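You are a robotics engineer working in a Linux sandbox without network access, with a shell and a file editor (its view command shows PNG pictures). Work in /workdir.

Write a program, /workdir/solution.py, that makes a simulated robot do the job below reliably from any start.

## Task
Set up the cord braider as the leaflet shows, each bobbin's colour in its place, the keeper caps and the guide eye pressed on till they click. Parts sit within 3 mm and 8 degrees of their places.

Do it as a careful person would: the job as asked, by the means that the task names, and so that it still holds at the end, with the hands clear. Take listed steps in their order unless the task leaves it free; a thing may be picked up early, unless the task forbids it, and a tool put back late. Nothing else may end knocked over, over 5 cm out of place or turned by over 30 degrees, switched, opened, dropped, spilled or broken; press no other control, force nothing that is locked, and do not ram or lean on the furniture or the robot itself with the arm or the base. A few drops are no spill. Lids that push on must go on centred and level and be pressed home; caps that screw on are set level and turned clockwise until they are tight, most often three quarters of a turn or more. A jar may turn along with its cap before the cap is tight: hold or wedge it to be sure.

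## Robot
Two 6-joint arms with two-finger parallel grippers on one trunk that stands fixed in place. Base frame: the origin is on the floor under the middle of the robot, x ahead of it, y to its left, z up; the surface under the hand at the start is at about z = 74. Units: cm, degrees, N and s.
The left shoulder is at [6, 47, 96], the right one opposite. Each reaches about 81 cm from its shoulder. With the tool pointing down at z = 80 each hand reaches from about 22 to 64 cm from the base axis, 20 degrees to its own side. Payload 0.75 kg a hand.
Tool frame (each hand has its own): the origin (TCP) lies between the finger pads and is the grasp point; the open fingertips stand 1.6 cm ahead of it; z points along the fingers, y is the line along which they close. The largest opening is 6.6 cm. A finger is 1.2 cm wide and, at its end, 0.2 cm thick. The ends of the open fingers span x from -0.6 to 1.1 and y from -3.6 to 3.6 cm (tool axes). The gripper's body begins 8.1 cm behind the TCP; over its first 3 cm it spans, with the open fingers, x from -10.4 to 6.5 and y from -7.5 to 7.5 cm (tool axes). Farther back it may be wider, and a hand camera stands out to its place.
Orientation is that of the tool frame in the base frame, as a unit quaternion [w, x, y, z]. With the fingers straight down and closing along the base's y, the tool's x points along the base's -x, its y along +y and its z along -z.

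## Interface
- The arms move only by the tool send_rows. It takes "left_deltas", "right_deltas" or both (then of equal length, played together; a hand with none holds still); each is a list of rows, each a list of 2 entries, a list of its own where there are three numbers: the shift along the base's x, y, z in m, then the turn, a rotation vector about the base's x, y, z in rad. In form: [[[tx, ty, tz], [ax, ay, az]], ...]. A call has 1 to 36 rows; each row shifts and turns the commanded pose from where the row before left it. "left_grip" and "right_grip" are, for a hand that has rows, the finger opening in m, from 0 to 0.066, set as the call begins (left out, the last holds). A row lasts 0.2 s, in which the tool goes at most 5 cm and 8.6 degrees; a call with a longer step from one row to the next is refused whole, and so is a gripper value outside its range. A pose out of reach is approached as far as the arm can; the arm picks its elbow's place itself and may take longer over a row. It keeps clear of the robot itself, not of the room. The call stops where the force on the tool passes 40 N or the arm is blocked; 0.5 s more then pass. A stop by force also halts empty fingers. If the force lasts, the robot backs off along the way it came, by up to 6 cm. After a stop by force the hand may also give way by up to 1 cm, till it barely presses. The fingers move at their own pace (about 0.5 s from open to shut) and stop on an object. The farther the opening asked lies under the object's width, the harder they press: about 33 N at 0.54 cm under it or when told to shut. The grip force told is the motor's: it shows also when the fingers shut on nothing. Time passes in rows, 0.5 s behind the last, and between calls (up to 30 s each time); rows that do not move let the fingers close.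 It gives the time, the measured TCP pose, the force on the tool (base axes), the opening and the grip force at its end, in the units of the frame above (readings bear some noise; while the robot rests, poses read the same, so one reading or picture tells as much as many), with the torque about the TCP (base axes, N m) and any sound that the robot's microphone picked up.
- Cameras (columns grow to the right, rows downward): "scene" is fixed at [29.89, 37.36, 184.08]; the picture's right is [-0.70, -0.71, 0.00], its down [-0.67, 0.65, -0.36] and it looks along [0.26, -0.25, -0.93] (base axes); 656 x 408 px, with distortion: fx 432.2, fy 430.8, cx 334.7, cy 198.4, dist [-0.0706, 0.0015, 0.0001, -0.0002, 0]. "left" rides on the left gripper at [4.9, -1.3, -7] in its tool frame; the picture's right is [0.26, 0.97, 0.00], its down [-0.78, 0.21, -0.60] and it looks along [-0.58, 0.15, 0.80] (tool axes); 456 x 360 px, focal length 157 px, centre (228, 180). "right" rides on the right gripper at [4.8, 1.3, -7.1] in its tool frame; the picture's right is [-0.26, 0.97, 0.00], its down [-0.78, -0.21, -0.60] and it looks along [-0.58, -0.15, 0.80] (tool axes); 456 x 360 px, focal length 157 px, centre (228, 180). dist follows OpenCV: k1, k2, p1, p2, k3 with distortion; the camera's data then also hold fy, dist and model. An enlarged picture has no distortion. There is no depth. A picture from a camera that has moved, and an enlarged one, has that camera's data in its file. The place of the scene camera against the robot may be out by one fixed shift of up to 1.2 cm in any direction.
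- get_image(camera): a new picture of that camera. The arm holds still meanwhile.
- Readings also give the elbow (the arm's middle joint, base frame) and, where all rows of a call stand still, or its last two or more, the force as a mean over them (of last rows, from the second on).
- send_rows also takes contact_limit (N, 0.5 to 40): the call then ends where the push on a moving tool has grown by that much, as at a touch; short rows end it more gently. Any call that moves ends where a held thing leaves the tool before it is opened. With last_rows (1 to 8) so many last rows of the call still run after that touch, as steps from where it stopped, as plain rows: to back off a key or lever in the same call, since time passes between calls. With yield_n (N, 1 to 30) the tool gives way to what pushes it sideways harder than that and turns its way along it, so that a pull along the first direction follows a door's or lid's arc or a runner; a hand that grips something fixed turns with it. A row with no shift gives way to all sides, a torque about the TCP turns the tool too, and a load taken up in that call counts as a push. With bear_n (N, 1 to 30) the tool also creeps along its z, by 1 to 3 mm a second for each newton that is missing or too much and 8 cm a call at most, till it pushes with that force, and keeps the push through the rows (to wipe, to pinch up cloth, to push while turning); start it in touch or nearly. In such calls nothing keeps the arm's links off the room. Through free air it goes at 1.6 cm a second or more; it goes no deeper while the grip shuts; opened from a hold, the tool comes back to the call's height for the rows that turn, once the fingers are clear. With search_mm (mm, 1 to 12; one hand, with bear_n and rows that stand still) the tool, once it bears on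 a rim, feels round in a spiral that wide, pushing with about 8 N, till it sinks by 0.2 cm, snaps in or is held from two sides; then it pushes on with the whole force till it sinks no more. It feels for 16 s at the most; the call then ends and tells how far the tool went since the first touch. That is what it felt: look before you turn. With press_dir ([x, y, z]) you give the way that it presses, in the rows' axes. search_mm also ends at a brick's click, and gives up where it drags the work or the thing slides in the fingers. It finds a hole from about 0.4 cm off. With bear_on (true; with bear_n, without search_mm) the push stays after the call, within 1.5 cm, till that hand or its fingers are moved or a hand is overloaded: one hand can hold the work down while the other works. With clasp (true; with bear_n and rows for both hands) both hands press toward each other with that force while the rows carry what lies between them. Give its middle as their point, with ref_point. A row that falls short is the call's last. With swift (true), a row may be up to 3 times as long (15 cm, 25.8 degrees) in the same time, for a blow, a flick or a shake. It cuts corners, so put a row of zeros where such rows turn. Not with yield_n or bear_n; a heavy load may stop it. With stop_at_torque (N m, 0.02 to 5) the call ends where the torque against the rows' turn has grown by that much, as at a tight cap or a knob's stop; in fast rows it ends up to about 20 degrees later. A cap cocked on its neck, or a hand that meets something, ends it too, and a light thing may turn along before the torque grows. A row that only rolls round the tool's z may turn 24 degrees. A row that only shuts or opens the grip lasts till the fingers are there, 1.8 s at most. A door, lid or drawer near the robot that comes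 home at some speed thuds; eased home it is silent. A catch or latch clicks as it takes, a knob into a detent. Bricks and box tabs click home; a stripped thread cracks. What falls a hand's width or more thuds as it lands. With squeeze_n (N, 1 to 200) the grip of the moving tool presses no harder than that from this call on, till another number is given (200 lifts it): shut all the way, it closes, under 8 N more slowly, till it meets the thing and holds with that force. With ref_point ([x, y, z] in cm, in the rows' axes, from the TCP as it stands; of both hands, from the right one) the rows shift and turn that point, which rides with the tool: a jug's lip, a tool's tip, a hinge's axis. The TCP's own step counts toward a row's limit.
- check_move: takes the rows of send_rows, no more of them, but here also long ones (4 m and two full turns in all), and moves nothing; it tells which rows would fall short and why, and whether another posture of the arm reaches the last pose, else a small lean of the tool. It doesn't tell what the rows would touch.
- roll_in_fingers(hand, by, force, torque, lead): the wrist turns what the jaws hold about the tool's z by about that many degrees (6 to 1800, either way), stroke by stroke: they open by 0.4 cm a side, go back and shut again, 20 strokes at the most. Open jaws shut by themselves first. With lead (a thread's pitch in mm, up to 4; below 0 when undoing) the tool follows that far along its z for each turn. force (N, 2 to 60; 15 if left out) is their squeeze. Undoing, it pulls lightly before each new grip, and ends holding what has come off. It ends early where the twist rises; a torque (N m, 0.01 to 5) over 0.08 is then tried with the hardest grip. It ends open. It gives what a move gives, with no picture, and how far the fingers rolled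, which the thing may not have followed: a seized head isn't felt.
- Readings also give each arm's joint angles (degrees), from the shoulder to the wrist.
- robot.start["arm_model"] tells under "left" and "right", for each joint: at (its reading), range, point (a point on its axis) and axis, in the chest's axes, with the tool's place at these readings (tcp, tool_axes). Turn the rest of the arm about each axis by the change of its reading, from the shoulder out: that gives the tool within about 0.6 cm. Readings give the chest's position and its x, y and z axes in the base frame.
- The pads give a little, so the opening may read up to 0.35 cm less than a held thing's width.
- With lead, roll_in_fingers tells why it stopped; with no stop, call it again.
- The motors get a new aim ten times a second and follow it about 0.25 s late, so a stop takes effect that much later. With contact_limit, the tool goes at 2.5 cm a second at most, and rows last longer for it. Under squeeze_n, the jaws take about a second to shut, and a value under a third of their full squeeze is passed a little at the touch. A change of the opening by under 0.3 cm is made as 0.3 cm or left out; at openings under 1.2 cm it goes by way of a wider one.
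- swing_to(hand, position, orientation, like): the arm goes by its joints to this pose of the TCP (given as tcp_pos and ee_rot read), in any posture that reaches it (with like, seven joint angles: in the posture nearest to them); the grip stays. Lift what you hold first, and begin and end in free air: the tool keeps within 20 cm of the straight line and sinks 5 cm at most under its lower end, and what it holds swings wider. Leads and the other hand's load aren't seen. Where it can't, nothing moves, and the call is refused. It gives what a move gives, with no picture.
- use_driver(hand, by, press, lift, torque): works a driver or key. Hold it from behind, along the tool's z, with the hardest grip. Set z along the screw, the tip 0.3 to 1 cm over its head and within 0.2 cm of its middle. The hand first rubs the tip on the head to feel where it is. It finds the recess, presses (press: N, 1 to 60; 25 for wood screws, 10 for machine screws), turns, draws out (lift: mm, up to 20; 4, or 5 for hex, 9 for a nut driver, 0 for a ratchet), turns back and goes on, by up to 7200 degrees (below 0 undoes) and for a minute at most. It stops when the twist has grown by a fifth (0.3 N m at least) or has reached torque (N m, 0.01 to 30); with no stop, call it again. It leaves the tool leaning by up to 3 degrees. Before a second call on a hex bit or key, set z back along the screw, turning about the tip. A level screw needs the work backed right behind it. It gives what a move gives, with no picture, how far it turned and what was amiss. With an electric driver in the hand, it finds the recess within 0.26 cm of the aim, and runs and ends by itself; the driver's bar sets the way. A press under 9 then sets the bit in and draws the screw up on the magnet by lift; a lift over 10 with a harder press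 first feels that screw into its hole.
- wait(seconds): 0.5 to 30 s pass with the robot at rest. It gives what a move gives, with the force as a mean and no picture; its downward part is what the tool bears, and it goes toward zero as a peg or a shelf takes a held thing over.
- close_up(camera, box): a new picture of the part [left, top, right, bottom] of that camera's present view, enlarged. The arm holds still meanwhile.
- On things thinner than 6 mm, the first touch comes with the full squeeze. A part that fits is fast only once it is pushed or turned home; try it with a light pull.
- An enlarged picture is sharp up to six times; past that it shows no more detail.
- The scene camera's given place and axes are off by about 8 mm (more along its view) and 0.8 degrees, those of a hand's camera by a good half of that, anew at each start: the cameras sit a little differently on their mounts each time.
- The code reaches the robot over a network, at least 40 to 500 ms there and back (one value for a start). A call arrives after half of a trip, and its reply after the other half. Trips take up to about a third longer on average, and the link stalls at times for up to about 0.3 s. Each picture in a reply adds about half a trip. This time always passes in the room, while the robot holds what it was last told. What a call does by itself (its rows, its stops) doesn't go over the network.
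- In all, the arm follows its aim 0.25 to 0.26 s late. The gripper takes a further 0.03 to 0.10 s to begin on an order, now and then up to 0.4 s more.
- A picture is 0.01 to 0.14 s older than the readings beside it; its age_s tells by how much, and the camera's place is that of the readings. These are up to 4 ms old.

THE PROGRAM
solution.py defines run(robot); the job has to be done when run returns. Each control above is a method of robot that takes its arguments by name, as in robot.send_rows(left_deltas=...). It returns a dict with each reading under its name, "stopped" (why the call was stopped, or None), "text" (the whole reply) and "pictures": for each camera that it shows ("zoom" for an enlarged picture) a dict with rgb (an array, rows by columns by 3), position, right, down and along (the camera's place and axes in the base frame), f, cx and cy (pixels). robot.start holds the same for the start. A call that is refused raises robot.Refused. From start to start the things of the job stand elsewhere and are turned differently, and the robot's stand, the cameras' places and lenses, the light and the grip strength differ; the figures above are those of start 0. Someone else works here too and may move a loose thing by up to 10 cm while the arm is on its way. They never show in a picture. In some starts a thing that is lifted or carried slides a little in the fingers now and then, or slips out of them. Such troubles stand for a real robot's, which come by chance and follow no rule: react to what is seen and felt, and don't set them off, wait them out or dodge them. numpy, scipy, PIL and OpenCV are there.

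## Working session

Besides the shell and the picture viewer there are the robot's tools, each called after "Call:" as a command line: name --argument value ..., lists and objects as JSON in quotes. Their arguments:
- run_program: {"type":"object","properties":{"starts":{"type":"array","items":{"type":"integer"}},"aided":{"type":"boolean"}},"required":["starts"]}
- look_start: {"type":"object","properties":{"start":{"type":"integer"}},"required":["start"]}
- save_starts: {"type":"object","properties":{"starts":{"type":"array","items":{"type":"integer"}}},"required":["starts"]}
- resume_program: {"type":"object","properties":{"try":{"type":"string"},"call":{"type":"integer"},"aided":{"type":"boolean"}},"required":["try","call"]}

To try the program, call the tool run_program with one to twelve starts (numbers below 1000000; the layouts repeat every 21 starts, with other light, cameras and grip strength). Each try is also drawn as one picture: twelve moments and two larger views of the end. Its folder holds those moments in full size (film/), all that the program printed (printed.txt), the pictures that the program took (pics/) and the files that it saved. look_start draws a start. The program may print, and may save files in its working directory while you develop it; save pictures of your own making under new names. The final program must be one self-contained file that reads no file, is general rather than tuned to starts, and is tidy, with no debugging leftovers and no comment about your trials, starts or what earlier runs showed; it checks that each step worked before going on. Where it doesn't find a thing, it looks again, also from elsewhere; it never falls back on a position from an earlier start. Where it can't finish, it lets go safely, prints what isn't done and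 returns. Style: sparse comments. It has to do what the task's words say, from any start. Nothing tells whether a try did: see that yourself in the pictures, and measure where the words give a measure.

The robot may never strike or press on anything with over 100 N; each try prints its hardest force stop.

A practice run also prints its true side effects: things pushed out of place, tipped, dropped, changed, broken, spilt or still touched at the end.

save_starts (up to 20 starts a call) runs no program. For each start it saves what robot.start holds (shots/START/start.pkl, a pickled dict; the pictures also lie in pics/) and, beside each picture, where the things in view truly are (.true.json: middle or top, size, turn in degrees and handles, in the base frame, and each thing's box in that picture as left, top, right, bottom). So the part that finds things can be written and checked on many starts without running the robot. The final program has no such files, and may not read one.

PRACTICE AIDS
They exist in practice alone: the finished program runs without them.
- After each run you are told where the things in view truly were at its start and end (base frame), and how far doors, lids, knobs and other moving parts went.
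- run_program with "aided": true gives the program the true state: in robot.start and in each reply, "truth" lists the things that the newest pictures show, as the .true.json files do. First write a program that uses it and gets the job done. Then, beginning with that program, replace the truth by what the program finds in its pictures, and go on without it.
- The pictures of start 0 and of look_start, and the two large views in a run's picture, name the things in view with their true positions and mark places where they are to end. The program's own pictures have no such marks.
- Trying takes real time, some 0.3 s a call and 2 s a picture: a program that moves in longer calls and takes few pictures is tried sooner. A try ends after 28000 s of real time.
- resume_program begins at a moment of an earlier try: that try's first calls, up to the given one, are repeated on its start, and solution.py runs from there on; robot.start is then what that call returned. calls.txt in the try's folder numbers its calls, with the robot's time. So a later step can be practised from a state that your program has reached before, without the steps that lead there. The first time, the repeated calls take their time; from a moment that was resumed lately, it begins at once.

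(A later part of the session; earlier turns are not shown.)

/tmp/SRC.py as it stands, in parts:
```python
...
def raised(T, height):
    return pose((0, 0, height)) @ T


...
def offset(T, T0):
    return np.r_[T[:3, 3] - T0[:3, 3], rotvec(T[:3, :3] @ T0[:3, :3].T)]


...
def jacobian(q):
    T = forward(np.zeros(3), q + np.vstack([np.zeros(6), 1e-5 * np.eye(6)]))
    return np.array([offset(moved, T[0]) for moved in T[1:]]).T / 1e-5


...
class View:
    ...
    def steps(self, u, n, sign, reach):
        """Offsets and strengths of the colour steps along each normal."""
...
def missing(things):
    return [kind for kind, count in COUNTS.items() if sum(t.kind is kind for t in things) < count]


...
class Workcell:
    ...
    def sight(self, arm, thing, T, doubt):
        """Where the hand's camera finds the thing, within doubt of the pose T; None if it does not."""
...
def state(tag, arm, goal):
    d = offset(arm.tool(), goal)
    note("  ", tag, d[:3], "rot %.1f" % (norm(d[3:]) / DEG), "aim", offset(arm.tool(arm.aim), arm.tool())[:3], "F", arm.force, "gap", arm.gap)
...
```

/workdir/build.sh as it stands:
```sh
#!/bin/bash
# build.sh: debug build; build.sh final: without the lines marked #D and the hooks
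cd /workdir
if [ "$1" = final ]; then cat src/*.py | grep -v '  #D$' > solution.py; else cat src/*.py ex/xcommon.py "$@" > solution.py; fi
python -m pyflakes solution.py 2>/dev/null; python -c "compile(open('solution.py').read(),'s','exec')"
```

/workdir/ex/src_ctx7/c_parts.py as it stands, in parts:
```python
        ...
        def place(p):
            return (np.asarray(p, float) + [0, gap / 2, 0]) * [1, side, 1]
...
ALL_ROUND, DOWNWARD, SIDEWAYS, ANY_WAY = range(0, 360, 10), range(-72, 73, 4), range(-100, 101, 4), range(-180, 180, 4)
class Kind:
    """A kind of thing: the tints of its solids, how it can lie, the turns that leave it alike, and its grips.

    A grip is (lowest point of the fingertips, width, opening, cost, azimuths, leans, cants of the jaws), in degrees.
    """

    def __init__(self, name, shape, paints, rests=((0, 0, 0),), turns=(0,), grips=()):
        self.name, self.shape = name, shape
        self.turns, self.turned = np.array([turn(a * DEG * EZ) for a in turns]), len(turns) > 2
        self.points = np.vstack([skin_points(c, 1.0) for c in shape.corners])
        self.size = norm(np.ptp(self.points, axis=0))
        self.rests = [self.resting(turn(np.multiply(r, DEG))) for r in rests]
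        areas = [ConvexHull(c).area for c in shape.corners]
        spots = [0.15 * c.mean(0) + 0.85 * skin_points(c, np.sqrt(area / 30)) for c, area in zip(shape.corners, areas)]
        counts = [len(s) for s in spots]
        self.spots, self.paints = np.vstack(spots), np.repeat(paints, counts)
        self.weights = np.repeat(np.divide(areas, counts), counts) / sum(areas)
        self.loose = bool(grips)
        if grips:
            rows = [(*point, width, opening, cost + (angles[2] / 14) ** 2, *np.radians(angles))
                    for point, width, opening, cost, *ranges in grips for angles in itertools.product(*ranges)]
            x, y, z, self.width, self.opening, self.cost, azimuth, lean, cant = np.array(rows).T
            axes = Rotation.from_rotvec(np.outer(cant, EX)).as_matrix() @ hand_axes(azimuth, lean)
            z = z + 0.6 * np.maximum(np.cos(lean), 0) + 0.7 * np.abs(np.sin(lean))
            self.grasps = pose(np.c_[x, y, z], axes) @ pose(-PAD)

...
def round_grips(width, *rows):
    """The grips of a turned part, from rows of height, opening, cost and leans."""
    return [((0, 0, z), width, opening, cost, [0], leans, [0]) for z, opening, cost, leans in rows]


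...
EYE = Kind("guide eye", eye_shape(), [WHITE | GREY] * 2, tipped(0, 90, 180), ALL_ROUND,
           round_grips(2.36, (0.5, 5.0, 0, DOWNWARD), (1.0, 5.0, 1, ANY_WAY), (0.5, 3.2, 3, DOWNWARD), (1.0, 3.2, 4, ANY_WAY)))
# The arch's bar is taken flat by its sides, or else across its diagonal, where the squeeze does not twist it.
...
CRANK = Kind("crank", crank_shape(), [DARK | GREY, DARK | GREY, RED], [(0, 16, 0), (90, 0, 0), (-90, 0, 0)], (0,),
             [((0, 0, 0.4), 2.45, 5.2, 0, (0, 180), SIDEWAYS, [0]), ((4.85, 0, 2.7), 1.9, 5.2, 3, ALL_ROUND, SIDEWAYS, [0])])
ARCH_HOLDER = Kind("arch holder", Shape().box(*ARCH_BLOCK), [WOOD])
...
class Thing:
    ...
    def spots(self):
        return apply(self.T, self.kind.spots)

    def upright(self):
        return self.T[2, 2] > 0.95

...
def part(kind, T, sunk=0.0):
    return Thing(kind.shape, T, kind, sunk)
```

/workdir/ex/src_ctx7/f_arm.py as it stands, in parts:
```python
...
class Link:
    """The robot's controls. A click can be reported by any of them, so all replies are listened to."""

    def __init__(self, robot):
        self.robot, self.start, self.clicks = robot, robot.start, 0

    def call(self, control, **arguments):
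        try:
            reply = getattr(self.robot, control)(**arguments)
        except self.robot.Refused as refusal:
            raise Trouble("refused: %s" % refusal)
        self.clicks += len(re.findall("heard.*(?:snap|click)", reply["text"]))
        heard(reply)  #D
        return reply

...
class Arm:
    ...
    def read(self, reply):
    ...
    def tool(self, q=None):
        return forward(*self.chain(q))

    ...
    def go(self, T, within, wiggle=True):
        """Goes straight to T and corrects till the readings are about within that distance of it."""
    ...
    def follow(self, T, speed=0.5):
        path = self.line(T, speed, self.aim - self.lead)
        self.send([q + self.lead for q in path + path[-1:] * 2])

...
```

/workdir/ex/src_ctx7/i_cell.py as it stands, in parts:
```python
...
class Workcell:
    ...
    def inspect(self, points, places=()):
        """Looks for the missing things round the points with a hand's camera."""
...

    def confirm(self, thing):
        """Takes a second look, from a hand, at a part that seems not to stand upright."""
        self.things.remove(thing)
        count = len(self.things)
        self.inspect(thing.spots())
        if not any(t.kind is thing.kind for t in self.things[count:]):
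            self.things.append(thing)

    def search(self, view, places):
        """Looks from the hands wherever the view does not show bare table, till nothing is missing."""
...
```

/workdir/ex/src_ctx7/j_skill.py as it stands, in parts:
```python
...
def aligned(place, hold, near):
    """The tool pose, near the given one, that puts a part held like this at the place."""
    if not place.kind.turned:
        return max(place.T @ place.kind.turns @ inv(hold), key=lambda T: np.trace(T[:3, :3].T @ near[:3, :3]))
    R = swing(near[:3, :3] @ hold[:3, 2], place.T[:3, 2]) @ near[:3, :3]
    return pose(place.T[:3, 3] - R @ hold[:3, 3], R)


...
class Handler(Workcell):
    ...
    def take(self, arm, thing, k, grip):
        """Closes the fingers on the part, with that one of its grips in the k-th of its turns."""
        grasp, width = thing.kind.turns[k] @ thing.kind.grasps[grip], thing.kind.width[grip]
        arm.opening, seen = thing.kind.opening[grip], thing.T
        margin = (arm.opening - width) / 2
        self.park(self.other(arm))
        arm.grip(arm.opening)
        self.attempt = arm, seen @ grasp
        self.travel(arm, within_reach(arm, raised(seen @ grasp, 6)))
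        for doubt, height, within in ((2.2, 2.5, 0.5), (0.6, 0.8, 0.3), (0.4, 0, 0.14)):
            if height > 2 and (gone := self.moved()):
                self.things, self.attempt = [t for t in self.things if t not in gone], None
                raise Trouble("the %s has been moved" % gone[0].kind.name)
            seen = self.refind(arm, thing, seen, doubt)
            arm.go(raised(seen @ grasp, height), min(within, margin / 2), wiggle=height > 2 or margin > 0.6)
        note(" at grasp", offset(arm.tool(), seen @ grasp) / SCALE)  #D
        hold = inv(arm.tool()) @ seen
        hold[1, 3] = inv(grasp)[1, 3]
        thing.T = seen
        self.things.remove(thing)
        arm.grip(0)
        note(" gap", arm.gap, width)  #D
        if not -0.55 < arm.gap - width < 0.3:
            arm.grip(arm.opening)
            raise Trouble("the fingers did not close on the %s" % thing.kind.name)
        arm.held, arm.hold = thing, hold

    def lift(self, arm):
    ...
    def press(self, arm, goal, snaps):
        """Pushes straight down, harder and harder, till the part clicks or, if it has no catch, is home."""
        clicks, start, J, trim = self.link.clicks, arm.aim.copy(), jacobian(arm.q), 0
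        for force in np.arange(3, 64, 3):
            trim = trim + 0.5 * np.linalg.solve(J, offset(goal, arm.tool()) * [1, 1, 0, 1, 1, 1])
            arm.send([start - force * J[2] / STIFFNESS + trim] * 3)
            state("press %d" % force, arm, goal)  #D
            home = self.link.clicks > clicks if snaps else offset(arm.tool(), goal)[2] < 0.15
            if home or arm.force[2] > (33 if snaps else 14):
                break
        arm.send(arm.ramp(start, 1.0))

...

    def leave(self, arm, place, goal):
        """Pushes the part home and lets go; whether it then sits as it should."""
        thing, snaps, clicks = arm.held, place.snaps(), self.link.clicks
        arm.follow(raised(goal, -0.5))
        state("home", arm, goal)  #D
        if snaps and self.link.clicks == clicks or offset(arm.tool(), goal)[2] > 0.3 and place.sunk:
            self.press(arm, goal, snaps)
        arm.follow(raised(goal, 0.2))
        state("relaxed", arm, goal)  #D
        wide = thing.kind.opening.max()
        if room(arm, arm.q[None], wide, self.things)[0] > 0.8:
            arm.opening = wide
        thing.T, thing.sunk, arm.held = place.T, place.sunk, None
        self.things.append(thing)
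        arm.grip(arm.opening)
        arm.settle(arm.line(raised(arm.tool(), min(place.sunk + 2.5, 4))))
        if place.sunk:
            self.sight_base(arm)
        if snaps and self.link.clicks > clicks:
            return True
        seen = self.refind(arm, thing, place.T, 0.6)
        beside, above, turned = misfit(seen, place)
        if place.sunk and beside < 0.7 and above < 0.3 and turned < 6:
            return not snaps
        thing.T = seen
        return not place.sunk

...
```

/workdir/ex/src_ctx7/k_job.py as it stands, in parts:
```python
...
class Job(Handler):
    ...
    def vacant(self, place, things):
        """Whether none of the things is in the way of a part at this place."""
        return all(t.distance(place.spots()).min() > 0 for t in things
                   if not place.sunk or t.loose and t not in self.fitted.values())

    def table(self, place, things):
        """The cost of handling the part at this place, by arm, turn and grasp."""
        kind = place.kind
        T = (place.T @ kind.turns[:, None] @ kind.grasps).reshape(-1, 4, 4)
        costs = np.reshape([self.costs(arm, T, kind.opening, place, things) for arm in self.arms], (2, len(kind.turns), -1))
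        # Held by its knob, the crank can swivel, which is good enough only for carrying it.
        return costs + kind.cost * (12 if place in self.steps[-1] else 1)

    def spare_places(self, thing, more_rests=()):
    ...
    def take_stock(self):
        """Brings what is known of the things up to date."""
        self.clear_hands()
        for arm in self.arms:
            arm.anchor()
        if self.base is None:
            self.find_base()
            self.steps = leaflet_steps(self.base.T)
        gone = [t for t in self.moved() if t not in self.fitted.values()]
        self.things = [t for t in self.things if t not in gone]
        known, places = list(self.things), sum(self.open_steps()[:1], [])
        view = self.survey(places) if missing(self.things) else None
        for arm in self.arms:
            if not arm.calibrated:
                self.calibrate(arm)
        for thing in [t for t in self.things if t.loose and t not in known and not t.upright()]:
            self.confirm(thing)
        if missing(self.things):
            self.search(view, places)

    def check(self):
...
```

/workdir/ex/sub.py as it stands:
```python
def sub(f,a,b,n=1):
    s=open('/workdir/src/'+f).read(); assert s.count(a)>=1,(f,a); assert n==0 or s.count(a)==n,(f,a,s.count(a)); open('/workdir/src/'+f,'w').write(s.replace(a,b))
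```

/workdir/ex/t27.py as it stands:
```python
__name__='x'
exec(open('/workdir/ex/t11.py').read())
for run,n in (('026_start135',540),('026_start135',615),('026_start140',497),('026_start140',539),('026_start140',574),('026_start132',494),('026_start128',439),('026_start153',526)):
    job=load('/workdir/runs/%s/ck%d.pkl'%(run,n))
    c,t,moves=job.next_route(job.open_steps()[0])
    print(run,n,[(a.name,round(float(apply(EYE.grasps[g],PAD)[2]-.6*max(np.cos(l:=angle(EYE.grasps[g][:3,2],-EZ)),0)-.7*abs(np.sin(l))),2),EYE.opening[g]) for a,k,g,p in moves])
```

```bash
cd /workdir && grep -n "LOOK" runs/026_start130/notes.txt | cut -c1-250 | head -5; python -c "
import cv2
im=cv2.imread('runs/026_start130/look0.jpg'); print(im.shape); cv2.imwrite('pics/m.png',cv2.resize(im,None,fx=.5,fy=.5,interpolation=cv2.INTER_AREA))"
```

```text
1:LOOK 0 missing [] tipped [('guide arch', array([75.2 , 47.01, 74.49]), np.float64(0.04))] t 13.2
10:LOOK 1 missing [] tipped [] t 112.3
(1346, 2164, 3)
```

View /workdir/pics/m.png

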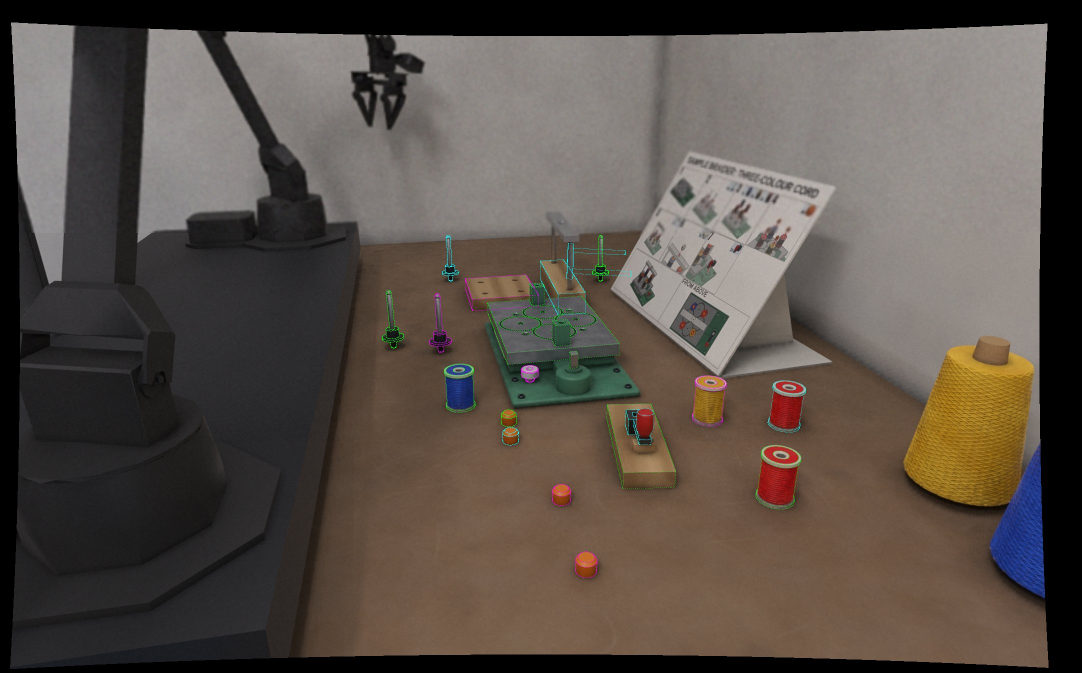

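```bash
cd /workdir && cat > ex/e8.py <<'E'
exec(open('/workdir/ex/sub.py').read())
# doubtful detections
sub('i_cell.py','''    def confirm(self, thing):
        """Takes a second look, from a hand, at a part that seems not to stand upright."""
        self.things.remove(thing)
        count = len(self.things)
        self.inspect(thing.spots())
        if not any(t.kind is thing.kind for t in self.things[count:]):
            self.things.append(thing)

''','')
sub('k_job.py','''        for thing in [t for t in self.things if t.loose and t not in known and not t.upright()]:
            self.confirm(thing)
        if missing(self.things):
            self.search(view, places)
''','''        # What seems not to stand upright is believed only if the hands' cameras find it too, or find nothing better.
        doubtful = [t for t in self.things if t.loose and t not in known and not t.upright()]
        for thing in doubtful:
            self.things.remove(thing)
            self.inspect(thing.spots())
        if missing(self.things):
            self.search(view, places)
        for thing in doubtful:
            if thing.kind in missing(self.things) and self.vacant(thing, self.things):
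                self.things.append(thing)
''')
# pops
sub('f_arm.py','''        self.clicks += len(re.findall("heard.*(?:snap|click)", reply["text"]))
''','''        sounds = " ".join(re.findall("heard.*", reply["text"]))
        self.clicks += sounds.count("snap") + sounds.count("click") - sounds.count("pop")
''')
sub('f_arm.py','''"""The robot's controls. A click can be reported by any of them, so all replies are listened to."""''',
 '''"""The robot's controls. Any reply can tell of a part that clicks home or pops off, so all are listened to."""''')
# carrying grips
sub('c_parts.py','''    A grip is (lowest point of the fingertips, width, opening, cost, azimuths, leans, cants of the jaws), in degrees.
    """

    def __init__(self, name, shape, paints, rests=((0, 0, 0),), turns=(0,), grips=()):''','''    A grip is (lowest point of the fingertips, width, opening, cost, azimuths, leans, cants of the jaws), in degrees.
    The carrying grips do not serve to fit the part.
    """

    def __init__(self, name, shape, paints, rests=((0, 0, 0),), turns=(0,), grips=(), carrying=()):''')
sub('c_parts.py','''            rows = [(*point, width, opening, cost + (angles[2] / 14) ** 2, *np.radians(angles))
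                    for point, width, opening, cost, *ranges in grips for angles in itertools.product(*ranges)]
            x, y, z, self.width, self.opening, self.cost, azimuth, lean, cant = np.array(rows).T
''','''            rows = [(*point, width, opening, cost + (angles[2] / 14) ** 2, 33 * (some is carrying), *np.radians(angles))
                    for some in (grips, carrying) for point, width, opening, cost, *ranges in some
                    for angles in itertools.product(*ranges)]
            x, y, z, self.width, self.opening, self.cost, self.fitting_cost, azimuth, lean, cant = np.array(rows).T
''')
sub('c_parts.py','''           round_grips(2.36, (0.5, 5.0, 0, DOWNWARD), (1.0, 5.0, 1, ANY_WAY), (0.5, 3.2, 3, DOWNWARD), (1.0, 3.2, 4, ANY_WAY)))''',
'''           round_grips(2.36, (1.0, 5.0, 1, ANY_WAY), (1.0, 3.2, 4, ANY_WAY)),
           round_grips(2.36, (0.5, 5.0, 0, DOWNWARD), (0.5, 3.2, 3, DOWNWARD)))''')
sub('c_parts.py','''             [((0, 0, 0.4), 2.45, 5.2, 0, (0, 180), SIDEWAYS, [0]), ((4.85, 0, 2.7), 1.9, 5.2, 3, ALL_ROUND, SIDEWAYS, [0])])''',
'''             [((0, 0, 0.4), 2.45, 5.2, 0, (0, 180), SIDEWAYS, [0])], [((4.85, 0, 2.7), 1.9, 5.2, 3, ALL_ROUND, SIDEWAYS, [0])])''')
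sub('k_job.py','''        # Held by its knob, the crank can swivel, which is good enough only for carrying it.
        return costs + kind.cost * (12 if place in self.steps[-1] else 1)
''','''        return costs + kind.cost + kind.fitting_cost * (place.snaps() or place in self.steps[-1])
''')
# seating
sub('j_skill.py','''    def leave(self, arm, place, goal):
        """Pushes the part home and lets go; whether it then sits as it should."""
        thing, snaps, clicks = arm.held, place.snaps(), self.link.clicks
        arm.follow(raised(goal, -0.5))
        state("home", arm, goal)  #D
        if snaps and self.link.clicks == clicks or offset(arm.tool(), goal)[2] > 0.3 and place.sunk:
            self.press(arm, goal, snaps)
        arm.follow(raised(goal, 0.2))
        state("relaxed", arm, goal)  #D
        wide''','''    def seat(self, arm, place, goal, clicks):
        """Pushes the part home and eases off. The arch has play in its sockets and is drawn upright by its eye."""
        arm.follow(raised(goal, -0.5))
        state("home", arm, goal)  #D
        if place.snaps() and self.link.clicks == clicks or offset(arm.tool(), goal)[2] > 0.3 and place.sunk:
            self.press(arm, goal, place.snaps())
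        arm.follow(raised(goal, 0.2))
        state("relaxed", arm, goal)  #D
        if place.kind is EYE and place.sunk:
            arm.go(raised(aligned(place, arm.hold, goal), 0.1), 0.08, wiggle=False)
            state("upright", arm, aligned(place, arm.hold, goal))  #D

    def leave(self, arm, place, goal):
        """Seats the part and lets go, whatever happens meanwhile; whether it then sits as it should."""
        thing, snaps, clicks = arm.held, place.snaps(), self.link.clicks
        with contextlib.suppress(Trouble):
            self.seat(arm, place, goal, clicks)
        wide''')
E
python ex/e8.py && ./build.sh && python ex/t27.py
```

```text
026_start135 540 [('right', 1.0, np.float64(5.0)), ('left', 1.0, np.float64(5.0))]
026_start135 615 [('left', 1.0, np.float64(5.0))]
026_start140 497 [('right', 1.0, np.float64(5.0))]
026_start140 539 [('left', 1.0, np.float64(5.0))]
026_start140 574 [('left', 1.0, np.float64(5.0))]
026_start132 494 [('right', 1.0, np.float64(3.2)), ('left', 1.0, np.float64(5.0))]
026_start128 439 [('right', 1.0, np.float64(5.0))]
026_start153 526 [('right', 1.0, np.float64(3.2)), ('left', 1.0, np.float64(5.0))]
```

```bash
cd /workdir && cat > ex/e9.py <<'E'
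exec(open('/workdir/ex/sub.py').read())
sub('f_arm.py','''        sounds = " ".join(re.findall("heard.*", reply["text"]))
        self.clicks += sounds.count("snap") + sounds.count("click") - sounds.count("pop")
''','''        for sound in re.findall("snap|click|pop", " ".join(re.findall("heard.*", reply["text"]))):
            self.clicked = sound != "pop"
''')
sub('f_arm.py','self.robot, self.start, self.clicks = robot, robot.start, 0','self.robot, self.start, self.clicked = robot, robot.start, False')
sub('j_skill.py','''        arm.held, arm.hold = thing, hold
''','''        arm.held, arm.hold, self.link.clicked = thing, hold, False
''')
sub('j_skill.py','clicks, start, J, trim = self.link.clicks, arm.aim.copy(), jacobian(arm.q), 0','start, J, trim = arm.aim.copy(), jacobian(arm.q), 0')
sub('j_skill.py','home = self.link.clicks > clicks if snaps','home = self.link.clicked if snaps')
sub('j_skill.py','def seat(self, arm, place, goal, clicks):','def seat(self, arm, place, goal):')
sub('j_skill.py','if place.snaps() and self.link.clicks == clicks or offset','if place.snaps() and not self.link.clicked or offset')
sub('j_skill.py','thing, snaps, clicks = arm.held, place.snaps(), self.link.clicks','thing, snaps = arm.held, place.snaps()')
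sub('j_skill.py','self.seat(arm, place, goal, clicks)','self.seat(arm, place, goal)')
sub('j_skill.py','if snaps and self.link.clicks > clicks:','if snaps and self.link.clicked:')
sub('j_skill.py','''        if snaps and self.link.clicked:
''','''        if place.kind is EYE and place.sunk: self.sight(arm, thing, place.T, 0.6)  #D
        if snaps and self.link.clicked:
''')
E
python ex/e9.py && grep -n "clicks" src/*.py ex/xcommon.py; ./build.sh
```

```text
src/f_arm.py:23:    """The robot's controls. Any reply can tell of a part that clicks home or pops off, so all are listened to."""
src/j_skill.py:154:        """Pushes straight down, harder and harder, till the part clicks or, if it has no catch, is home."""
```

Call:
run_program --starts '[130,148,162,165,151,156,161,149]'

```text
start 130: the program ran to its end; ended at 1610 s after 610 calls; force stops 0; side effects: none; picture: runs/027_start130/film.png
truly, at the start (base frame, cm): bobbin carrier middle [36.5, 42.0, 78.7], turned 105.0 degrees; red cord bobbin middle [63.7, -42.1, 76.6], turned 27.0 degrees; bobbin carrier middle [67.1, 35.4, 78.7], turned 65.0 degrees; gold cord bobbin middle [63.9, -24.7, 76.6], turned -148.0 degrees; bobbin carrier middle [24.8, 7.6, 78.7], turned -138.0 degrees; red cord bobbin middle [72.7, -28.1, 76.6], turned -33.0 degrees; bobbin carrier middle [32.1, 4.3, 78.7], turned -129.0 degrees; blue cord bobbin middle [33.5, -14.6, 76.6], turned 167.0 degrees; guide arch middle [56.9, 27.8, 81.4], turned -93.0 degrees; hand crank middle [52.6, -31.1, 78.5], turned -100.0 degrees; keeper cap middle [41.8, -37.9, 74.7], turned -87.0 degrees; keeper cap middle [38.6, -25.0, 74.7], turned -1.0 degrees; keeper cap middle [39.0, -20.6, 74.7], turned 136.0 degrees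; keeper cap middle [41.6, -48.6, 74.7], turned 92.0 degrees; ceramic guide eye middle [43.5, -11.0, 75.9], turned 150.0 degrees; crank holder middle [52.8, -30.0, 75.8], turned -100.0 degrees
truly, at the end (base frame, cm): bobbin carrier middle [44.5, 6.4, 81.8], turned 59.0 degrees; red cord bobbin middle [53.3, -2.5, 82.8], turned 87.0 degrees; bobbin carrier middle [53.3, 6.4, 81.8], turned 66.0 degrees; gold cord bobbin middle [44.5, -2.4, 82.8], turned -138.0 degrees; bobbin carrier middle [53.3, -2.4, 81.8], turned 144.0 degrees; red cord bobbin middle [44.6, 6.5, 82.8], turned 8.0 degrees; bobbin carrier middle [44.5, -2.4, 81.8], turned 141.0 degrees; blue cord bobbin middle [53.3, 6.5, 82.8], turned -162.0 degrees; guide arch middle [48.9, 2.0, 85.5], turned -90.0 degrees; hand crank middle [46.6, -14.6, 80.5], turned -177.0 degrees; keeper cap middle [53.3, -2.4, 86.2], turned -118.0 degrees; keeper cap middle [44.5, 6.4, 86.2], turned -41.0 degrees; keeper cap middle [44.5, -2.4, 86.2], turned 124.0 degrees; keeper cap middle [53.3, 6.4, 86.2], turned 143.0 degrees; ceramic guide eye middle [48.9, 2.0, 92.4], turned 123.0 degrees
The braider is set up.
TROUBLE something holds the right hand back t 1350.8

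start 148: the program ran to its end; ended at 1493 s after 732 calls; force stops 0; side effects: none; picture: runs/027_start148/film.png
truly, at the start (base frame, cm): bobbin carrier middle [28.1, 22.7, 78.7], turned 159.0 degrees; red cord bobbin middle [38.1, -11.1, 76.6], turned 151.0 degrees; bobbin carrier middle [43.0, 7.2, 78.7], turned -18.0 degrees; gold cord bobbin middle [35.2, 2.7, 76.6], turned -8.0 degrees; bobbin carrier middle [55.3, 23.0, 78.7], turned 68.0 degrees; red cord bobbin middle [45.9, -20.2, 76.6], turned 108.0 degrees; bobbin carrier middle [37.8, 35.1, 78.7], turned 128.0 degrees; blue cord bobbin middle [44.5, -38.2, 76.6], turned -21.0 degrees; guide arch middle [66.6, 32.0, 81.4], turned -74.0 degrees; hand crank middle [58.4, -26.8, 78.5], turned -69.0 degrees; keeper cap middle [58.9, -47.8, 74.7], turned 47.0 degrees; keeper cap middle [28.5, -25.5, 74.7], turned 55.0 degrees; keeper cap middle [39.2, -31.9, 74.7], turned -165.0 degrees; keeper cap middle [66.0, -23.2, 74.7], turned -91.0 degrees; ceramic guide eye middle [64.5, -10.0, 74.9], turned -73.0 degrees; crank holder middle [58.0, -25.9, 75.8], turned -69.0 degrees
truly, at the end (base frame, cm): bobbin carrier middle [49.5, 2.6, 81.8], turned -159.0 degrees; red cord bobbin middle [49.5, 11.4, 82.8], turned 141.0 degrees; bobbin carrier middle [58.3, 11.4, 81.8], turned -47.0 degrees; gold cord bobbin middle [49.5, 2.7, 82.8], turned -29.0 degrees; bobbin carrier middle [58.3, 2.6, 81.8], turned 85.0 degrees; red cord bobbin middle [58.3, 2.7, 82.8], turned 27.0 degrees; bobbin carrier middle [49.4, 11.4, 81.8], turned -132.0 degrees; blue cord bobbin middle [58.2, 11.3, 82.8], turned 132.0 degrees; guide arch middle [53.9, 7.0, 85.5], turned -90.0 degrees;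 hand crank middle [51.5, -9.4, 80.4], turned -180.0 degrees; keeper cap middle [58.3, 2.6, 86.2], turned 178.0 degrees; keeper cap middle [58.3, 11.4, 86.2], turned 107.0 degrees; keeper cap middle [49.4, 11.4, 86.2], turned -91.0 degrees; keeper cap middle [49.5, 2.6, 86.2], turned -53.0 degrees; ceramic guide eye middle [53.9, 7.0, 92.4], turned 162.0 degrees
The braider is set up.

start 162: the program ran to its end; ended at 1428 s after 639 calls; force stops 0; side effects: none; picture: runs/027_start162/film.png
truly, at the start (base frame, cm): bobbin carrier middle [62.9, 14.7, 78.7], turned 149.0 degrees; red cord bobbin middle [62.7, -9.8, 76.6], turned 74.0 degrees; bobbin carrier middle [71.6, 39.8, 78.7], turned -168.0 degrees; gold cord bobbin middle [32.8, -41.6, 76.6], turned -91.0 degrees; bobbin carrier middle [33.5, 26.9, 78.7], turned -55.0 degrees; red cord bobbin middle [36.9, 0.9, 76.6], turned 83.0 degrees; bobbin carrier middle [40.8, 47.1, 78.7], turned -95.0 degrees; blue cord bobbin middle [50.4, -20.0, 76.6], turned 155.0 degrees; guide arch middle [58.9, 36.9, 81.4], turned -87.0 degrees; hand crank middle [63.0, -23.8, 78.5], turned -89.0 degrees; keeper cap middle [51.2, -28.7, 74.7], turned -111.0 degrees; keeper cap middle [45.2, -31.8, 74.7], turned 60.0 degrees; keeper cap middle [39.7, -24.2, 74.7], turned 79.0 degrees; keeper cap middle [46.2, -44.2, 74.7], turned -117.0 degrees; ceramic guide eye middle [42.3, -17.3, 74.9], turned -159.0 degrees; crank holder middle [63.0, -22.8, 75.8], turned -89.0 degrees
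truly, at the end (base frame, cm): bobbin carrier middle [53.3, 2.6, 81.8], turned 117.0 degrees; red cord bobbin middle [53.3, 2.6, 82.8], turned 55.0 degrees; bobbin carrier middle [53.3, 11.5, 81.8], turned -178.0 degrees; gold cord bobbin middle [44.6, 2.7, 82.8], turned -115.0 degrees; bobbin carrier middle [44.5, 2.7, 81.8], turned -34.0 degrees; red cord bobbin middle [44.5, 11.3, 82.8], turned 44.0 degrees; bobbin carrier middle [44.5, 11.4, 81.8], turned -105.0 degrees; blue cord bobbin middle [53.2, 11.4, 82.8], turned -64.0 degrees; guide arch middle [48.9, 7.0, 85.5], turned -90.0 degrees; hand crank middle [46.5, -9.4, 80.4], turned -180.0 degrees; keeper cap middle [53.3, 2.6, 86.2], turned -132.0 degrees; keeper cap middle [44.5, 11.4, 86.2], turned -171.0 degrees; keeper cap middle [53.3, 11.5, 86.2], turned -144.0 degrees; keeper cap middle [44.5, 2.7, 86.2], turned -27.0 degrees; ceramic guide eye middle [48.9, 7.0, 92.4], turned -90.0 degrees
The braider is set up.

start 165: the program ran to its end; ended at 1221 s after 521 calls; force stops 0; side effects: none; picture: runs/027_start165/film.png
truly, at the start (base frame, cm): bobbin carrier middle [31.5, 28.5, 78.7], turned -145.0 degrees; red cord bobbin middle [44.2, -44.3, 76.6], turned -86.0 degrees; bobbin carrier middle [30.2, 13.0, 78.7], turned -148.0 degrees; gold cord bobbin middle [32.9, -30.7, 76.6], turned 151.0 degrees; bobbin carrier middle [41.6, 36.1, 78.7], turned 70.0 degrees; red cord bobbin middle [38.3, -60.8, 76.6], turned 169.0 degrees; bobbin carrier middle [33.6, 5.2, 78.7], turned -102.0 degrees; blue cord bobbin middle [33.6, -14.3, 76.6], turned 152.0 degrees; guide arch middle [61.7, 20.5, 81.4], turned -116.0 degrees; hand crank middle [55.4, -44.2, 78.5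], turned -117.0 degrees; keeper cap middle [59.6, -21.2, 74.7], turned 159.0 degrees; keeper cap middle [61.2, -30.3, 74.7], turned -164.0 degrees; keeper cap middle [44.1, -38.0, 74.7], turned 159.0 degrees; keeper cap middle [72.0, -34.3, 74.7], turned 118.0 degrees; ceramic guide eye middle [59.8, -45.0, 74.9], turned -7.0 degrees; crank holder middle [55.8, -43.3, 75.8], turned -117.0 degrees
truly, at the end (base frame, cm): bobbin carrier middle [44.5, -3.6, 81.8], turned -94.0 degrees; red cord bobbin middle [53.2, -12.4, 82.8], turned -37.0 degrees; bobbin carrier middle [53.3, -12.4, 81.8], turned 179.0 degrees; gold cord bobbin middle [44.5, -12.3, 82.8], turned 140.0 degrees; bobbin carrier middle [53.3, -3.6, 81.8], turned -51.0 degrees; red cord bobbin middle [44.5, -3.5, 82.8], turned -91.0 degrees; bobbin carrier middle [44.5, -12.4, 81.8], turned 177.0 degrees; blue cord bobbin middle [53.3, -3.6, 82.8], turned -179.0 degrees; guide arch middle [48.9, -8.0, 85.5], turned -90.0 degrees; hand crank middle [46.5, -24.4, 80.4], turned -180.0 degrees; keeper cap middle [53.3, -12.4, 86.2], turned -167.0 degrees; keeper cap middle [44.5, -3.6, 86.2], turned -116.0 degrees; keeper cap middle [44.5, -12.4, 86.2], turned -169.0 degrees; ceramic guide eye middle [48.9, -8.0, 92.4], turned 47.0 degrees
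The braider is set up.

start 151: the program ran to its end; ended at 1490 s after 627 calls; force stops 0; side effects: none; picture: runs/027_start151/film.png
truly, at the start (base frame, cm): bobbin carrier middle [36.5, 42.0, 78.7], turned 105.0 degrees; red cord bobbin middle [63.7, -42.1, 76.6], turned 27.0 degrees; bobbin carrier middle [67.1, 35.4, 78.7], turned 65.0 degrees; gold cord bobbin middle [63.9, -24.7, 76.6], turned -148.0 degrees; bobbin carrier middle [24.8, 7.6, 78.7], turned -138.0 degrees; red cord bobbin middle [72.7, -28.1, 76.6], turned -33.0 degrees; bobbin carrier middle [32.1, 4.3, 78.7], turned -129.0 degrees; blue cord bobbin middle [33.5, -14.6, 76.6], turned 167.0 degrees; guide arch middle [56.9, 27.8, 81.4], turned -93.0 degrees; hand crank middle [52.6, -31.1, 78.5], turned -100.0 degrees; keeper cap middle [41.8, -37.9, 74.7], turned -87.0 degrees; keeper cap middle [38.6, -25.0, 74.7], turned -1.0 degrees; keeper cap middle [39.0, -20.6, 74.7], turned 136.0 degrees; keeper cap middle [41.6, -48.6, 74.7], turned 92.0 degrees; ceramic guide eye middle [43.5, -11.0, 75.9], turned 150.0 degrees; carrier holder middle [45.2, 29.0, 75.1], turned -90.0 degrees
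truly, at the end (base frame, cm): bobbin carrier middle [44.5, 6.3, 81.8], turned -45.0 degrees; red cord bobbin middle [53.3, -2.4, 82.8], turned 17.0 degrees; bobbin carrier middle [53.3, 6.4, 81.8], turned 65.0 degrees; gold cord bobbin middle [44.5, -2.4, 82.8], turned -128.0 degrees; bobbin carrier middle [53.3, -2.4, 81.8], turned 143.0 degrees; red cord bobbin middle [44.6, 6.4, 82.8], turned -5.0 degrees; bobbin carrier middle [44.5, -2.4, 81.8], turned 148.0 degrees; blue cord bobbin middle [53.3, 6.3, 82.8], turned -173.0 degrees; guide arch middle [48.9, 2.0, 85.5], turned -90.0 degrees; hand crank middle [46.5, -14.4, 80.4], turned 180.0 degrees; keeper cap middle [53.3, 6.4, 86.2], turned 31.0 degrees; keeper cap middle [44.5, 6.3, 86.2], turned -42.0 degrees; keeper cap middle [53.3, -2.4, 86.2], turned 86.0 degrees; keeper cap middle [44.5, -2.4, 86.2], turned 92.0 degrees; ceramic guide eye middle [48.9, 2.0, 92.4], turned 91.0 degrees
The braider is set up.
TROUBLE the guide eye is not where it was t 1218.3

start 156: the program ran to its end; ended at 1585 s after 638 calls; force stops 0; side effects: none; picture: runs/027_start156/film.png
truly, at the start (base frame, cm): bobbin carrier middle [25.8, 46.0, 78.7], turned 70.0 degrees; red cord bobbin middle [40.4, -39.5, 76.6], turned -92.0 degrees; bobbin carrier middle [26.8, 21.1, 78.7], turned -159.0 degrees; gold cord bobbin middle [60.5, 14.4, 76.6], turned -48.0 degrees; bobbin carrier middle [47.5, 50.3, 75.2], turned -11.0 degrees; red cord bobbin middle [31.8, 5.5, 76.6], turned 97.0 degrees; bobbin carrier middle [34.3, 15.9, 78.7], turned -49.0 degrees; blue cord bobbin middle [33.4, -8.3, 76.6], turned 13.0 degrees; guide arch middle [58.5, 36.1, 81.4], turned -103.0 degrees;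 hand crank middle [58.1, -20.0, 78.5], turned -103.0 degrees; keeper cap middle [38.5, -34.0, 74.7], turned 117.0 degrees; keeper cap middle [61.0, -32.7, 74.7], turned -121.0 degrees; keeper cap middle [30.6, -17.0, 74.7], turned 32.0 degrees; keeper cap middle [47.7, -36.0, 74.7], turned -107.0 degrees; ceramic guide eye middle [52.4, -2.5, 75.9], turned 62.0 degrees; carrier holder middle [43.4, 37.6, 75.1], turned -94.0 degrees
truly, at the end (base frame, cm): bobbin carrier middle [53.2, 16.4, 81.8], turned -18.0 degrees; red cord bobbin middle [53.3, 7.5, 82.8], turned 18.0 degrees; bobbin carrier middle [44.5, 16.4, 81.8], turned -91.0 degrees; gold cord bobbin middle [44.5, 7.6, 82.8], turned -129.0 degrees; bobbin carrier middle [53.3, 7.6, 81.8], turned -19.0 degrees; red cord bobbin middle [44.5, 16.3, 82.8], turned 127.0 degrees; bobbin carrier middle [44.5, 7.6, 81.8], turned -69.0 degrees; blue cord bobbin middle [53.2, 16.4, 82.8], turned 4.0 degrees; guide arch middle [48.9, 12.0, 85.5], turned 90.0 degrees; hand crank middle [46.5, -4.3, 80.4], turned -180.0 degrees; keeper cap middle [44.5, 16.4, 86.2], turned -105.0 degrees; keeper cap middle [44.5, 7.6, 86.2], turned -61.0 degrees; keeper cap middle [53.2, 16.4, 86.2], turned 79.0 degrees; keeper cap middle [53.3, 7.6, 86.2], turned 23.0 degrees; ceramic guide eye middle [48.9, 12.0, 92.4], turned -137.0 degrees; carrier holder middle [43.4, 37.6, 75.1], turned -94.0 degrees
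The braider is set up.

start 161: the program ran to its end; ended at 1303 s after 589 calls; force stops 0; side effects: none; picture: runs/027_start161/film.png
truly, at the start (base frame, cm): bobbin carrier middle [34.2, 30.0, 78.7], turned -134.0 degrees; red cord bobbin middle [64.5, -4.8, 76.6], turned 94.0 degrees; bobbin carrier middle [65.3, 8.6, 78.7], turned -23.0 degrees; gold cord bobbin middle [69.1, -32.9, 76.6], turned 152.0 degrees; bobbin carrier middle [35.6, 12.6, 78.7], turned 122.0 degrees; red cord bobbin middle [38.8, -27.7, 76.6], turned -35.0 degrees; bobbin carrier middle [28.5, 42.4, 78.7], turned -45.0 degrees; blue cord bobbin middle [46.5, -48.1, 76.6], turned 7.0 degrees; guide arch middle [58.9, 29.5, 81.4], turned -73.0 degrees; hand crank middle [54.7, -28.3, 78.5], turned -78.0 degrees; keeper cap middle [50.1, -43.2, 74.7], turned 177.0 degrees; keeper cap middle [47.2, -54.3, 74.7], turned -32.0 degrees; keeper cap middle [36.8, -17.0, 74.7], turned 46.0 degrees; keeper cap middle [64.2, -16.0, 74.7], turned 54.0 degrees; ceramic guide eye middle [43.5, -13.2, 75.9], turned -7.0 degrees; carrier holder middle [45.2, 29.0, 75.1], turned -90.0 degrees
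truly, at the end (base frame, cm): bobbin carrier middle [44.5, -2.4, 81.8], turned -101.0 degrees; red cord bobbin middle [44.5, 6.4, 82.8], turned 55.0 degrees; bobbin carrier middle [53.3, -2.4, 81.8], turned -72.0 degrees; gold cord bobbin middle [44.5, -2.4, 82.8], turned -156.0 degrees; bobbin carrier middle [53.3, 6.4, 81.8], turned 155.0 degrees; red cord bobbin middle [53.2, -2.5, 82.8], turned -73.0 degrees; bobbin carrier middle [44.5, 6.4, 81.8], turned -86.0 degrees; blue cord bobbin middle [53.2, 6.4, 82.8], turned 150.0 degrees; guide arch middle [48.9, 2.0, 85.5], turned -90.0 degrees; hand crank middle [46.5, -14.4, 80.4], turned -180.0 degrees; keeper cap middle [53.3, -2.4, 86.2], turned 167.0 degrees; keeper cap middle [44.5, -2.4, 86.2], turned 61.0 degrees; keeper cap middle [44.5, 6.4, 86.2], turned 7.0 degrees; keeper cap middle [53.3, 6.4, 86.2], turned 165.0 degrees; ceramic guide eye middle [48.9, 2.0, 92.4], turned 28.0 degrees
The braider is set up.

start 149: the program ran to its end; ended at 1416 s after 593 calls; force stops 0; side effects: none; picture: runs/027_start149/film.png
truly, at the start (base frame, cm): bobbin carrier middle [38.6, 13.4, 78.7], turned -134.0 degrees; red cord bobbin middle [31.3, -27.7, 76.6], turned 133.0 degrees; bobbin carrier middle [63.2, 0.2, 78.7], turned 110.0 degrees; gold cord bobbin middle [38.4, -38.0, 76.6], turned -170.0 degrees; bobbin carrier middle [34.7, -6.4, 78.7], turned 122.0 degrees; red cord bobbin middle [41.6, -27.3, 76.6], turned -151.0 degrees; bobbin carrier middle [38.4, 36.7, 78.7], turned -58.0 degrees; blue cord bobbin middle [37.8, -49.0, 76.6], turned 159.0 degrees; guide arch middle [61.6, 27.2, 81.4], turned -108.0 degrees; hand crank middle [56.9, -35.2, 78.5], turned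 -94.0 degrees; keeper cap middle [66.1, -18.5, 74.7], turned -92.0 degrees; keeper cap middle [50.2, -56.1, 74.7], turned 38.0 degrees; keeper cap middle [47.8, -37.8, 74.7], turned -84.0 degrees; keeper cap middle [61.7, -23.4, 74.7], turned -67.0 degrees; ceramic guide eye middle [62.9, -10.1, 74.9], turned -155.0 degrees; carrier holder middle [45.2, 24.0, 75.1], turned -90.0 degrees
truly, at the end (base frame, cm): bobbin carrier middle [53.3, 1.4, 81.8], turned -90.0 degrees; red cord bobbin middle [44.4, 1.4, 82.8], turned 94.0 degrees; bobbin carrier middle [53.3, -7.4, 81.8], turned 83.0 degrees; gold cord bobbin middle [44.4, -7.5, 82.8], turned -96.0 degrees; bobbin carrier middle [44.5, -7.4, 81.8], turned -179.0 degrees; red cord bobbin middle [53.3, -7.5, 82.8], turned 178.0 degrees; bobbin carrier middle [44.5, 1.4, 81.8], turned -90.0 degrees; blue cord bobbin middle [53.3, 1.4, 82.8], turned 127.0 degrees; guide arch middle [48.9, -3.0, 85.5], turned -90.0 degrees; hand crank middle [46.5, -19.4, 80.4], turned 180.0 degrees; keeper cap middle [53.3, 1.4, 86.2], turned -43.0 degrees; keeper cap middle [53.3, -7.4, 86.2], turned 38.0 degrees; keeper cap middle [44.5, -7.4, 86.2], turned -136.0 degrees; keeper cap middle [44.5, 1.4, 86.2], turned -77.0 degrees; ceramic guide eye middle [48.9, -3.0, 92.4], turned -134.0 degrees
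The braider is set up.
TROUBLE the keeper cap is not where it was t 1071.7
```

```bash
cd /workdir; awk '/guide eye .*->/{p=1} p' runs/027_start130/notes.txt | grep -v "^check" | cut -c1-140 | head -100
```

```text
right guide eye [ 42.64 -10.26  75.16] -> [47.96  3.15 91.6 ] lean 29 t 1310.6
 sight #84 0.91 279 own 1.00 [ 0.2   0.21  0.11 -2.04 -0.41 -0.34]
    go [ 0.21 -0.07  0.05  0.19 -0.01  0.01]
 sight #85 0.84 263 own 0.98 [-0.01 -0.02 -0.06 -0.45  0.2  -0.32]
    go [-0.02 -0.13 -1.03 -0.62  0.17 -0.71]
    go [-0.06 -0.17 -0.99 -0.82  0.41 -0.15]
TROUBLE something holds the right hand back t 1350.8
CK 503
cost 14.4
right guide eye [ 42.64 -10.26  75.16] -> [47.96  3.15 91.6 ] lean 29 t 1363.8
 sight #86 0.91 274 own 1.00 [ 0.11  0.09  0.11 -2.36  0.42  0.12]
    go [ 0.08  0.04  0.04  0.18 -0.24 -0.15]
 sight #87 0.86 268 own 1.00 [ 0.   -0.02 -0.06 -0.56  0.25  0.01]
    go [-0.14 -0.09 -0.14 -0.61  0.3   0.38]
 sight #88 0.80 281 own 1.00 [ 0.    0.02 -0.02  0.4  -0.05 -0.01]
    go [ 0.04  0.09  0.14  0.43 -0.13  0.06]
    go [ 0.06  0.03  0.05  0.3  -0.14 -0.13]
 at grasp [-0.06 -0.03 -0.05 -0.3   0.14  0.13]
 gap 2.21 2.36
 held #89 0.75 255 [ 0.03  0.01  0.04  0.09  0.09 -0.03] gap 2.21
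 base 0.90 260 [-0.03  0.08 -0.02  0.01 -0.13  0.08]
 sight #90 0.90 248 own 0.76 [ 0.03  0.1  -0.16 -0.   -0.01  0.06]
 held #91 0.65 253 [ 0.   -0.01  0.01  0.33  0.13 -0.17] gap 2.21
   creep [-0.03 -0.1   2.15] rot 0.4 aim [ 0.02 -0.03  0.48] F [6.07 7.54 0.  ] gap 2.21
   creep [-0.08 -0.01  2.2 ] rot 0.2 aim [ 0.1  -0.05 -0.03] F [5.08 6.15 0.34] gap 2.21
   creep [0.09 0.01 1.29] rot 0.3 aim [ 0.03 -0.11  0.13] F [6.93 8.41 1.15] gap 2.21
   enter [ 0.31 -0.1   0.25] rot 0.8 aim [-0.36  0.01 -1.68] F [3.07 3.15 7.69] gap 2.21
   home [ 0.32 -0.09  0.24] rot 0.9 aim [-0.37 -0.01 -1.97] F [1.65 1.9  9.54] gap 2.21
   press 3 [ 0.29 -0.08  0.23] rot 0.9 aim [-0.62 -0.07 -2.73] F [-1.22 -2.36  8.08] gap 2.21
   press 6 [ 0.22 -0.08  0.22] rot 0.7 aim [-0.83 -0.14 -3.49] F [-3.52 -4.58 10.54] gap 2.21
  TEXT ['heard: snap'] F [1.1, -0.6, 0.6] [-3.0, -6.0, 13.7] call 530
   press 9 [ 0.21 -0.12  0.12] rot 0.2 aim [-1.06 -0.19 -4.15] F [-3.34 -5.55 13.7 ] gap 2.21
   relaxed [ 0.08 -0.21  0.09] rot 0.2 aim [-0.12  0.13 -1.12] F [-4.63 -4.42 -1.  ] gap 2.24
    go [-0.11  0.12  0.17 -0.04  0.04 -0.19]
    go [-0.01  0.12  0.1   0.36  0.04 -0.35]
    go [-0.02  0.1   0.12  0.56 -0.17 -0.13]
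    go [-0.06  0.01  0.14  0.16 -0.09  0.38]
    go [-0.04  0.01  0.14  0.11 -0.1   0.29]
    go [-0.04  0.01  0.14  0.08 -0.06 -0.37]
    go [0.02 0.02 0.14 0.12 0.16 0.05]
    go [ 0.09  0.14 -0.45  0.41 -0.21  0.06]
    go [-0.07 -0.02 -0.15 -0.17  0.16  0.13]
    go [ 0.05  0.08  0.15  0.28 -0.2  -0.43]
    go [-0.02  0.07  0.11  0.25  0.03 -0.05]
   upright [ 0.02 -0.07 -0.01] rot 0.3 aim [-0.01  0.28  0.2 ] F [ 0.74  0.28 -2.83] gap 2.24
 base 0.92 227 [-0.05  0.05 -0.04  0.07 -0.02  0.05]
 sight #92 0.79 218 own 1.00 [-0.08 -0.15  0.06 -1.46  0.81 -0.01]
CK 546
cost 11.0
right crank [ 52.53 -27.22  75.75] -> [ 48.11 -13.25  77.95] lean 32 t 1462.3
 sight #93 0.86 345 own 0.91 [-0.04 -0.47  0.41 -1.91  1.32 -0.07]
    go [-0.13  0.04 -0.02 -0.16  0.32  0.16]
 sight #94 0.86 325 own 0.86 [ 0.03 -0.03 -0.04 -0.62 -0.61  0.57]
    go [-0.05  0.    0.11  0.09 -0.11 -0.02]
 sight #95 0.81 345 own 0.84 [ 0.    0.01 -0.04  0.2  -0.21 -0.1 ]
    go [ 0.24  0.19  0.09  0.1  -0.18 -0.08]
    go [ 0.   -0.05 -0.11 -0.01  0.08  0.04]
 at grasp [-0.    0.05  0.11  0.01 -0.08 -0.04]
 gap 2.34 2.45
 held #96 0.80 323 [ 0.   -0.01 -0.01 -0.16  1.29  0.44] gap 2.34
 base 0.91 215 [ 0.01 -0.05  0.05 -0.02  0.38 -0.07]
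 held #97 0.79 323 [-0.01 -0.    0.01  0.28 -0.35  0.2 ] gap 2.34
   creep [0.07 0.08 3.92] rot 0.7 aim [-0.21 -0.38 -1.04] F [0.8  1.01 1.2 ] gap 2.34
   creep [0.05 0.   3.19] rot 0.3 aim [-0.17 -0.01 -0.79] F [-1.11 -1.09  1.18] gap 2.34
   creep [0.02 0.07 2.85] rot 0.4 aim [-0.15  0.07 -0.89] F [-1.87 -1.94  0.74] gap 2.34
   enter [0.28 0.26 2.13] rot 1.1 aim [-0.72 -0.45 -2.1 ] F [-4.18 -3.64 12.4 ] gap 2.34
 base 0.94 204 [ 0.   -0.02  0.01 -0.    0.14  0.04]
 held #98 0.82 326 [-0.01 -0.01 -0.01 -0.04  0.1  -0.08] gap 2.31
   creep [0.06 0.13 3.87] rot 0.9 aim [-0.15 -0.49 -0.99] F [0.59 0.7  1.58] gap 2.31
   creep [-0.05 -0.09  2.97] rot 0.2 aim [ 0.11 -0.18 -0.52] F [-2.85 -3.01  1.13] gap 2.31
   creep [0.1  0.06 2.66] rot 0.3 aim [-0.06  0.15 -0.48] F [-3.75 -3.66  1.34] gap 2.31
   enter [0.39 0.27 2.15] rot 1.6 aim [-0.78 -0.42 -1.88] F [-1.21 -0.97  9.67] gap 2.31
 base 0.94 201 [ 0.03 -0.01  0.01  0.06  0.09 -0.04]
 held #99 0.81 326 [-0.    0.   -0.    0.01  0.09 -0.06] gap 2.31
   creep [0.11 0.04 3.92] rot 0.8 aim [-0.37 -0.19 -1.04] F [0.98 0.78 1.15] gap 2.31
   creep [-0.02 -0.07  3.16] rot 0.1 aim [-0.12  0.16 -0.75] F [-2.5  -3.09  0.91] gap 2.31
   creep [ 0.07 -0.01  2.74] rot 0.1 aim [-0.22  0.13 -0.8 ] F [-1.73 -2.42  1.28] gap 2.31
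   enter [0.37 0.2  2.14] rot 1.4 aim [-0.8  -0.34 -2.01] F [-0.82 -1.    9.85] gap 2.31
 base 0.94 206 [ 0.01 -0.01  0.03  0.02  0.12 -0.02]
 held #100 0.80 327 [-0.01 -0.    0.    0.02 -0.23 -0.11] gap 2.31
   creep [ 0.06 -0.04  3.71] rot 0.4 aim [ 0.16 -0.03 -0.44] F [-3.59 -3.72  1.1 ] gap 2.31
   creep [ 0.17 -0.01  3.24] rot 0.4 aim [-0.03  0.15 -0.51] F [-3.75 -3.86  1.02] gap 2.31
   creep [0.07 0.12 2.79] rot 0.6 aim [-0.45 -0.26 -0.99] F [0.36 0.26 1.07] gap 2.31
   creep [-0.    0.06  2.54] rot 0.3 aim [-0.44 -0.25 -1.  ] F [0.92 0.33 1.47] gap 2.31
   enter [-0.06  0.1   1.94] rot 0.3 aim [-0.39 -0.32 -1.71] F [-5.5  -3.21 10.74] gap 2.31
 base 0.95 186 [ 0.03  0.02  0.02  0.05  0.04 -0.03]
 held #101 0.78 327 [ 0.01 -0.   -0.01  0.04  0.04 -0.  ] gap 2.31
   creep [-0.07  0.11  3.78] rot 0.4 aim [-0.27 -0.17 -0.89] F [-0.65 -0.79  0.67] gap 2.31
   creep [0.08 0.09 3.18] rot 0.5 aim [-0.23 -0.41 -0.91] F [0.31 1.07 1.42] gap 2.31
   creep [-0.05  0.11  2.74] rot 0.3 aim [-0.17 -0.53 -0.95] F [0.45 1.1  1.37] gap 2.31
   enter [ 0.09 -0.04  1.14] rot 0.3 aim [-0.24 -0.42 -0.83] F [ 0.43 -0.06  1.45] gap 2.31
   home [ 0.19 -0.04 -0.04] rot 0.5 aim [-0.37 -0.44 -1.35] F [-3.9  -2.4   6.99] gap 2.31
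   relaxed [ 0.17 -0.04 -0.05] rot 0.4 aim [-0.34 -0.43 -0.65] F [1.05 0.7  2.8 ] gap 2.31
 base 0.95 241 [ 0.01 -0.03  0.02  0.04 -0.1   0.08]
 sight #102 0.92 304 own 0.94 [-0.05 -0.03 -0.04  0.18  0.34  3.25]
CK 607
```

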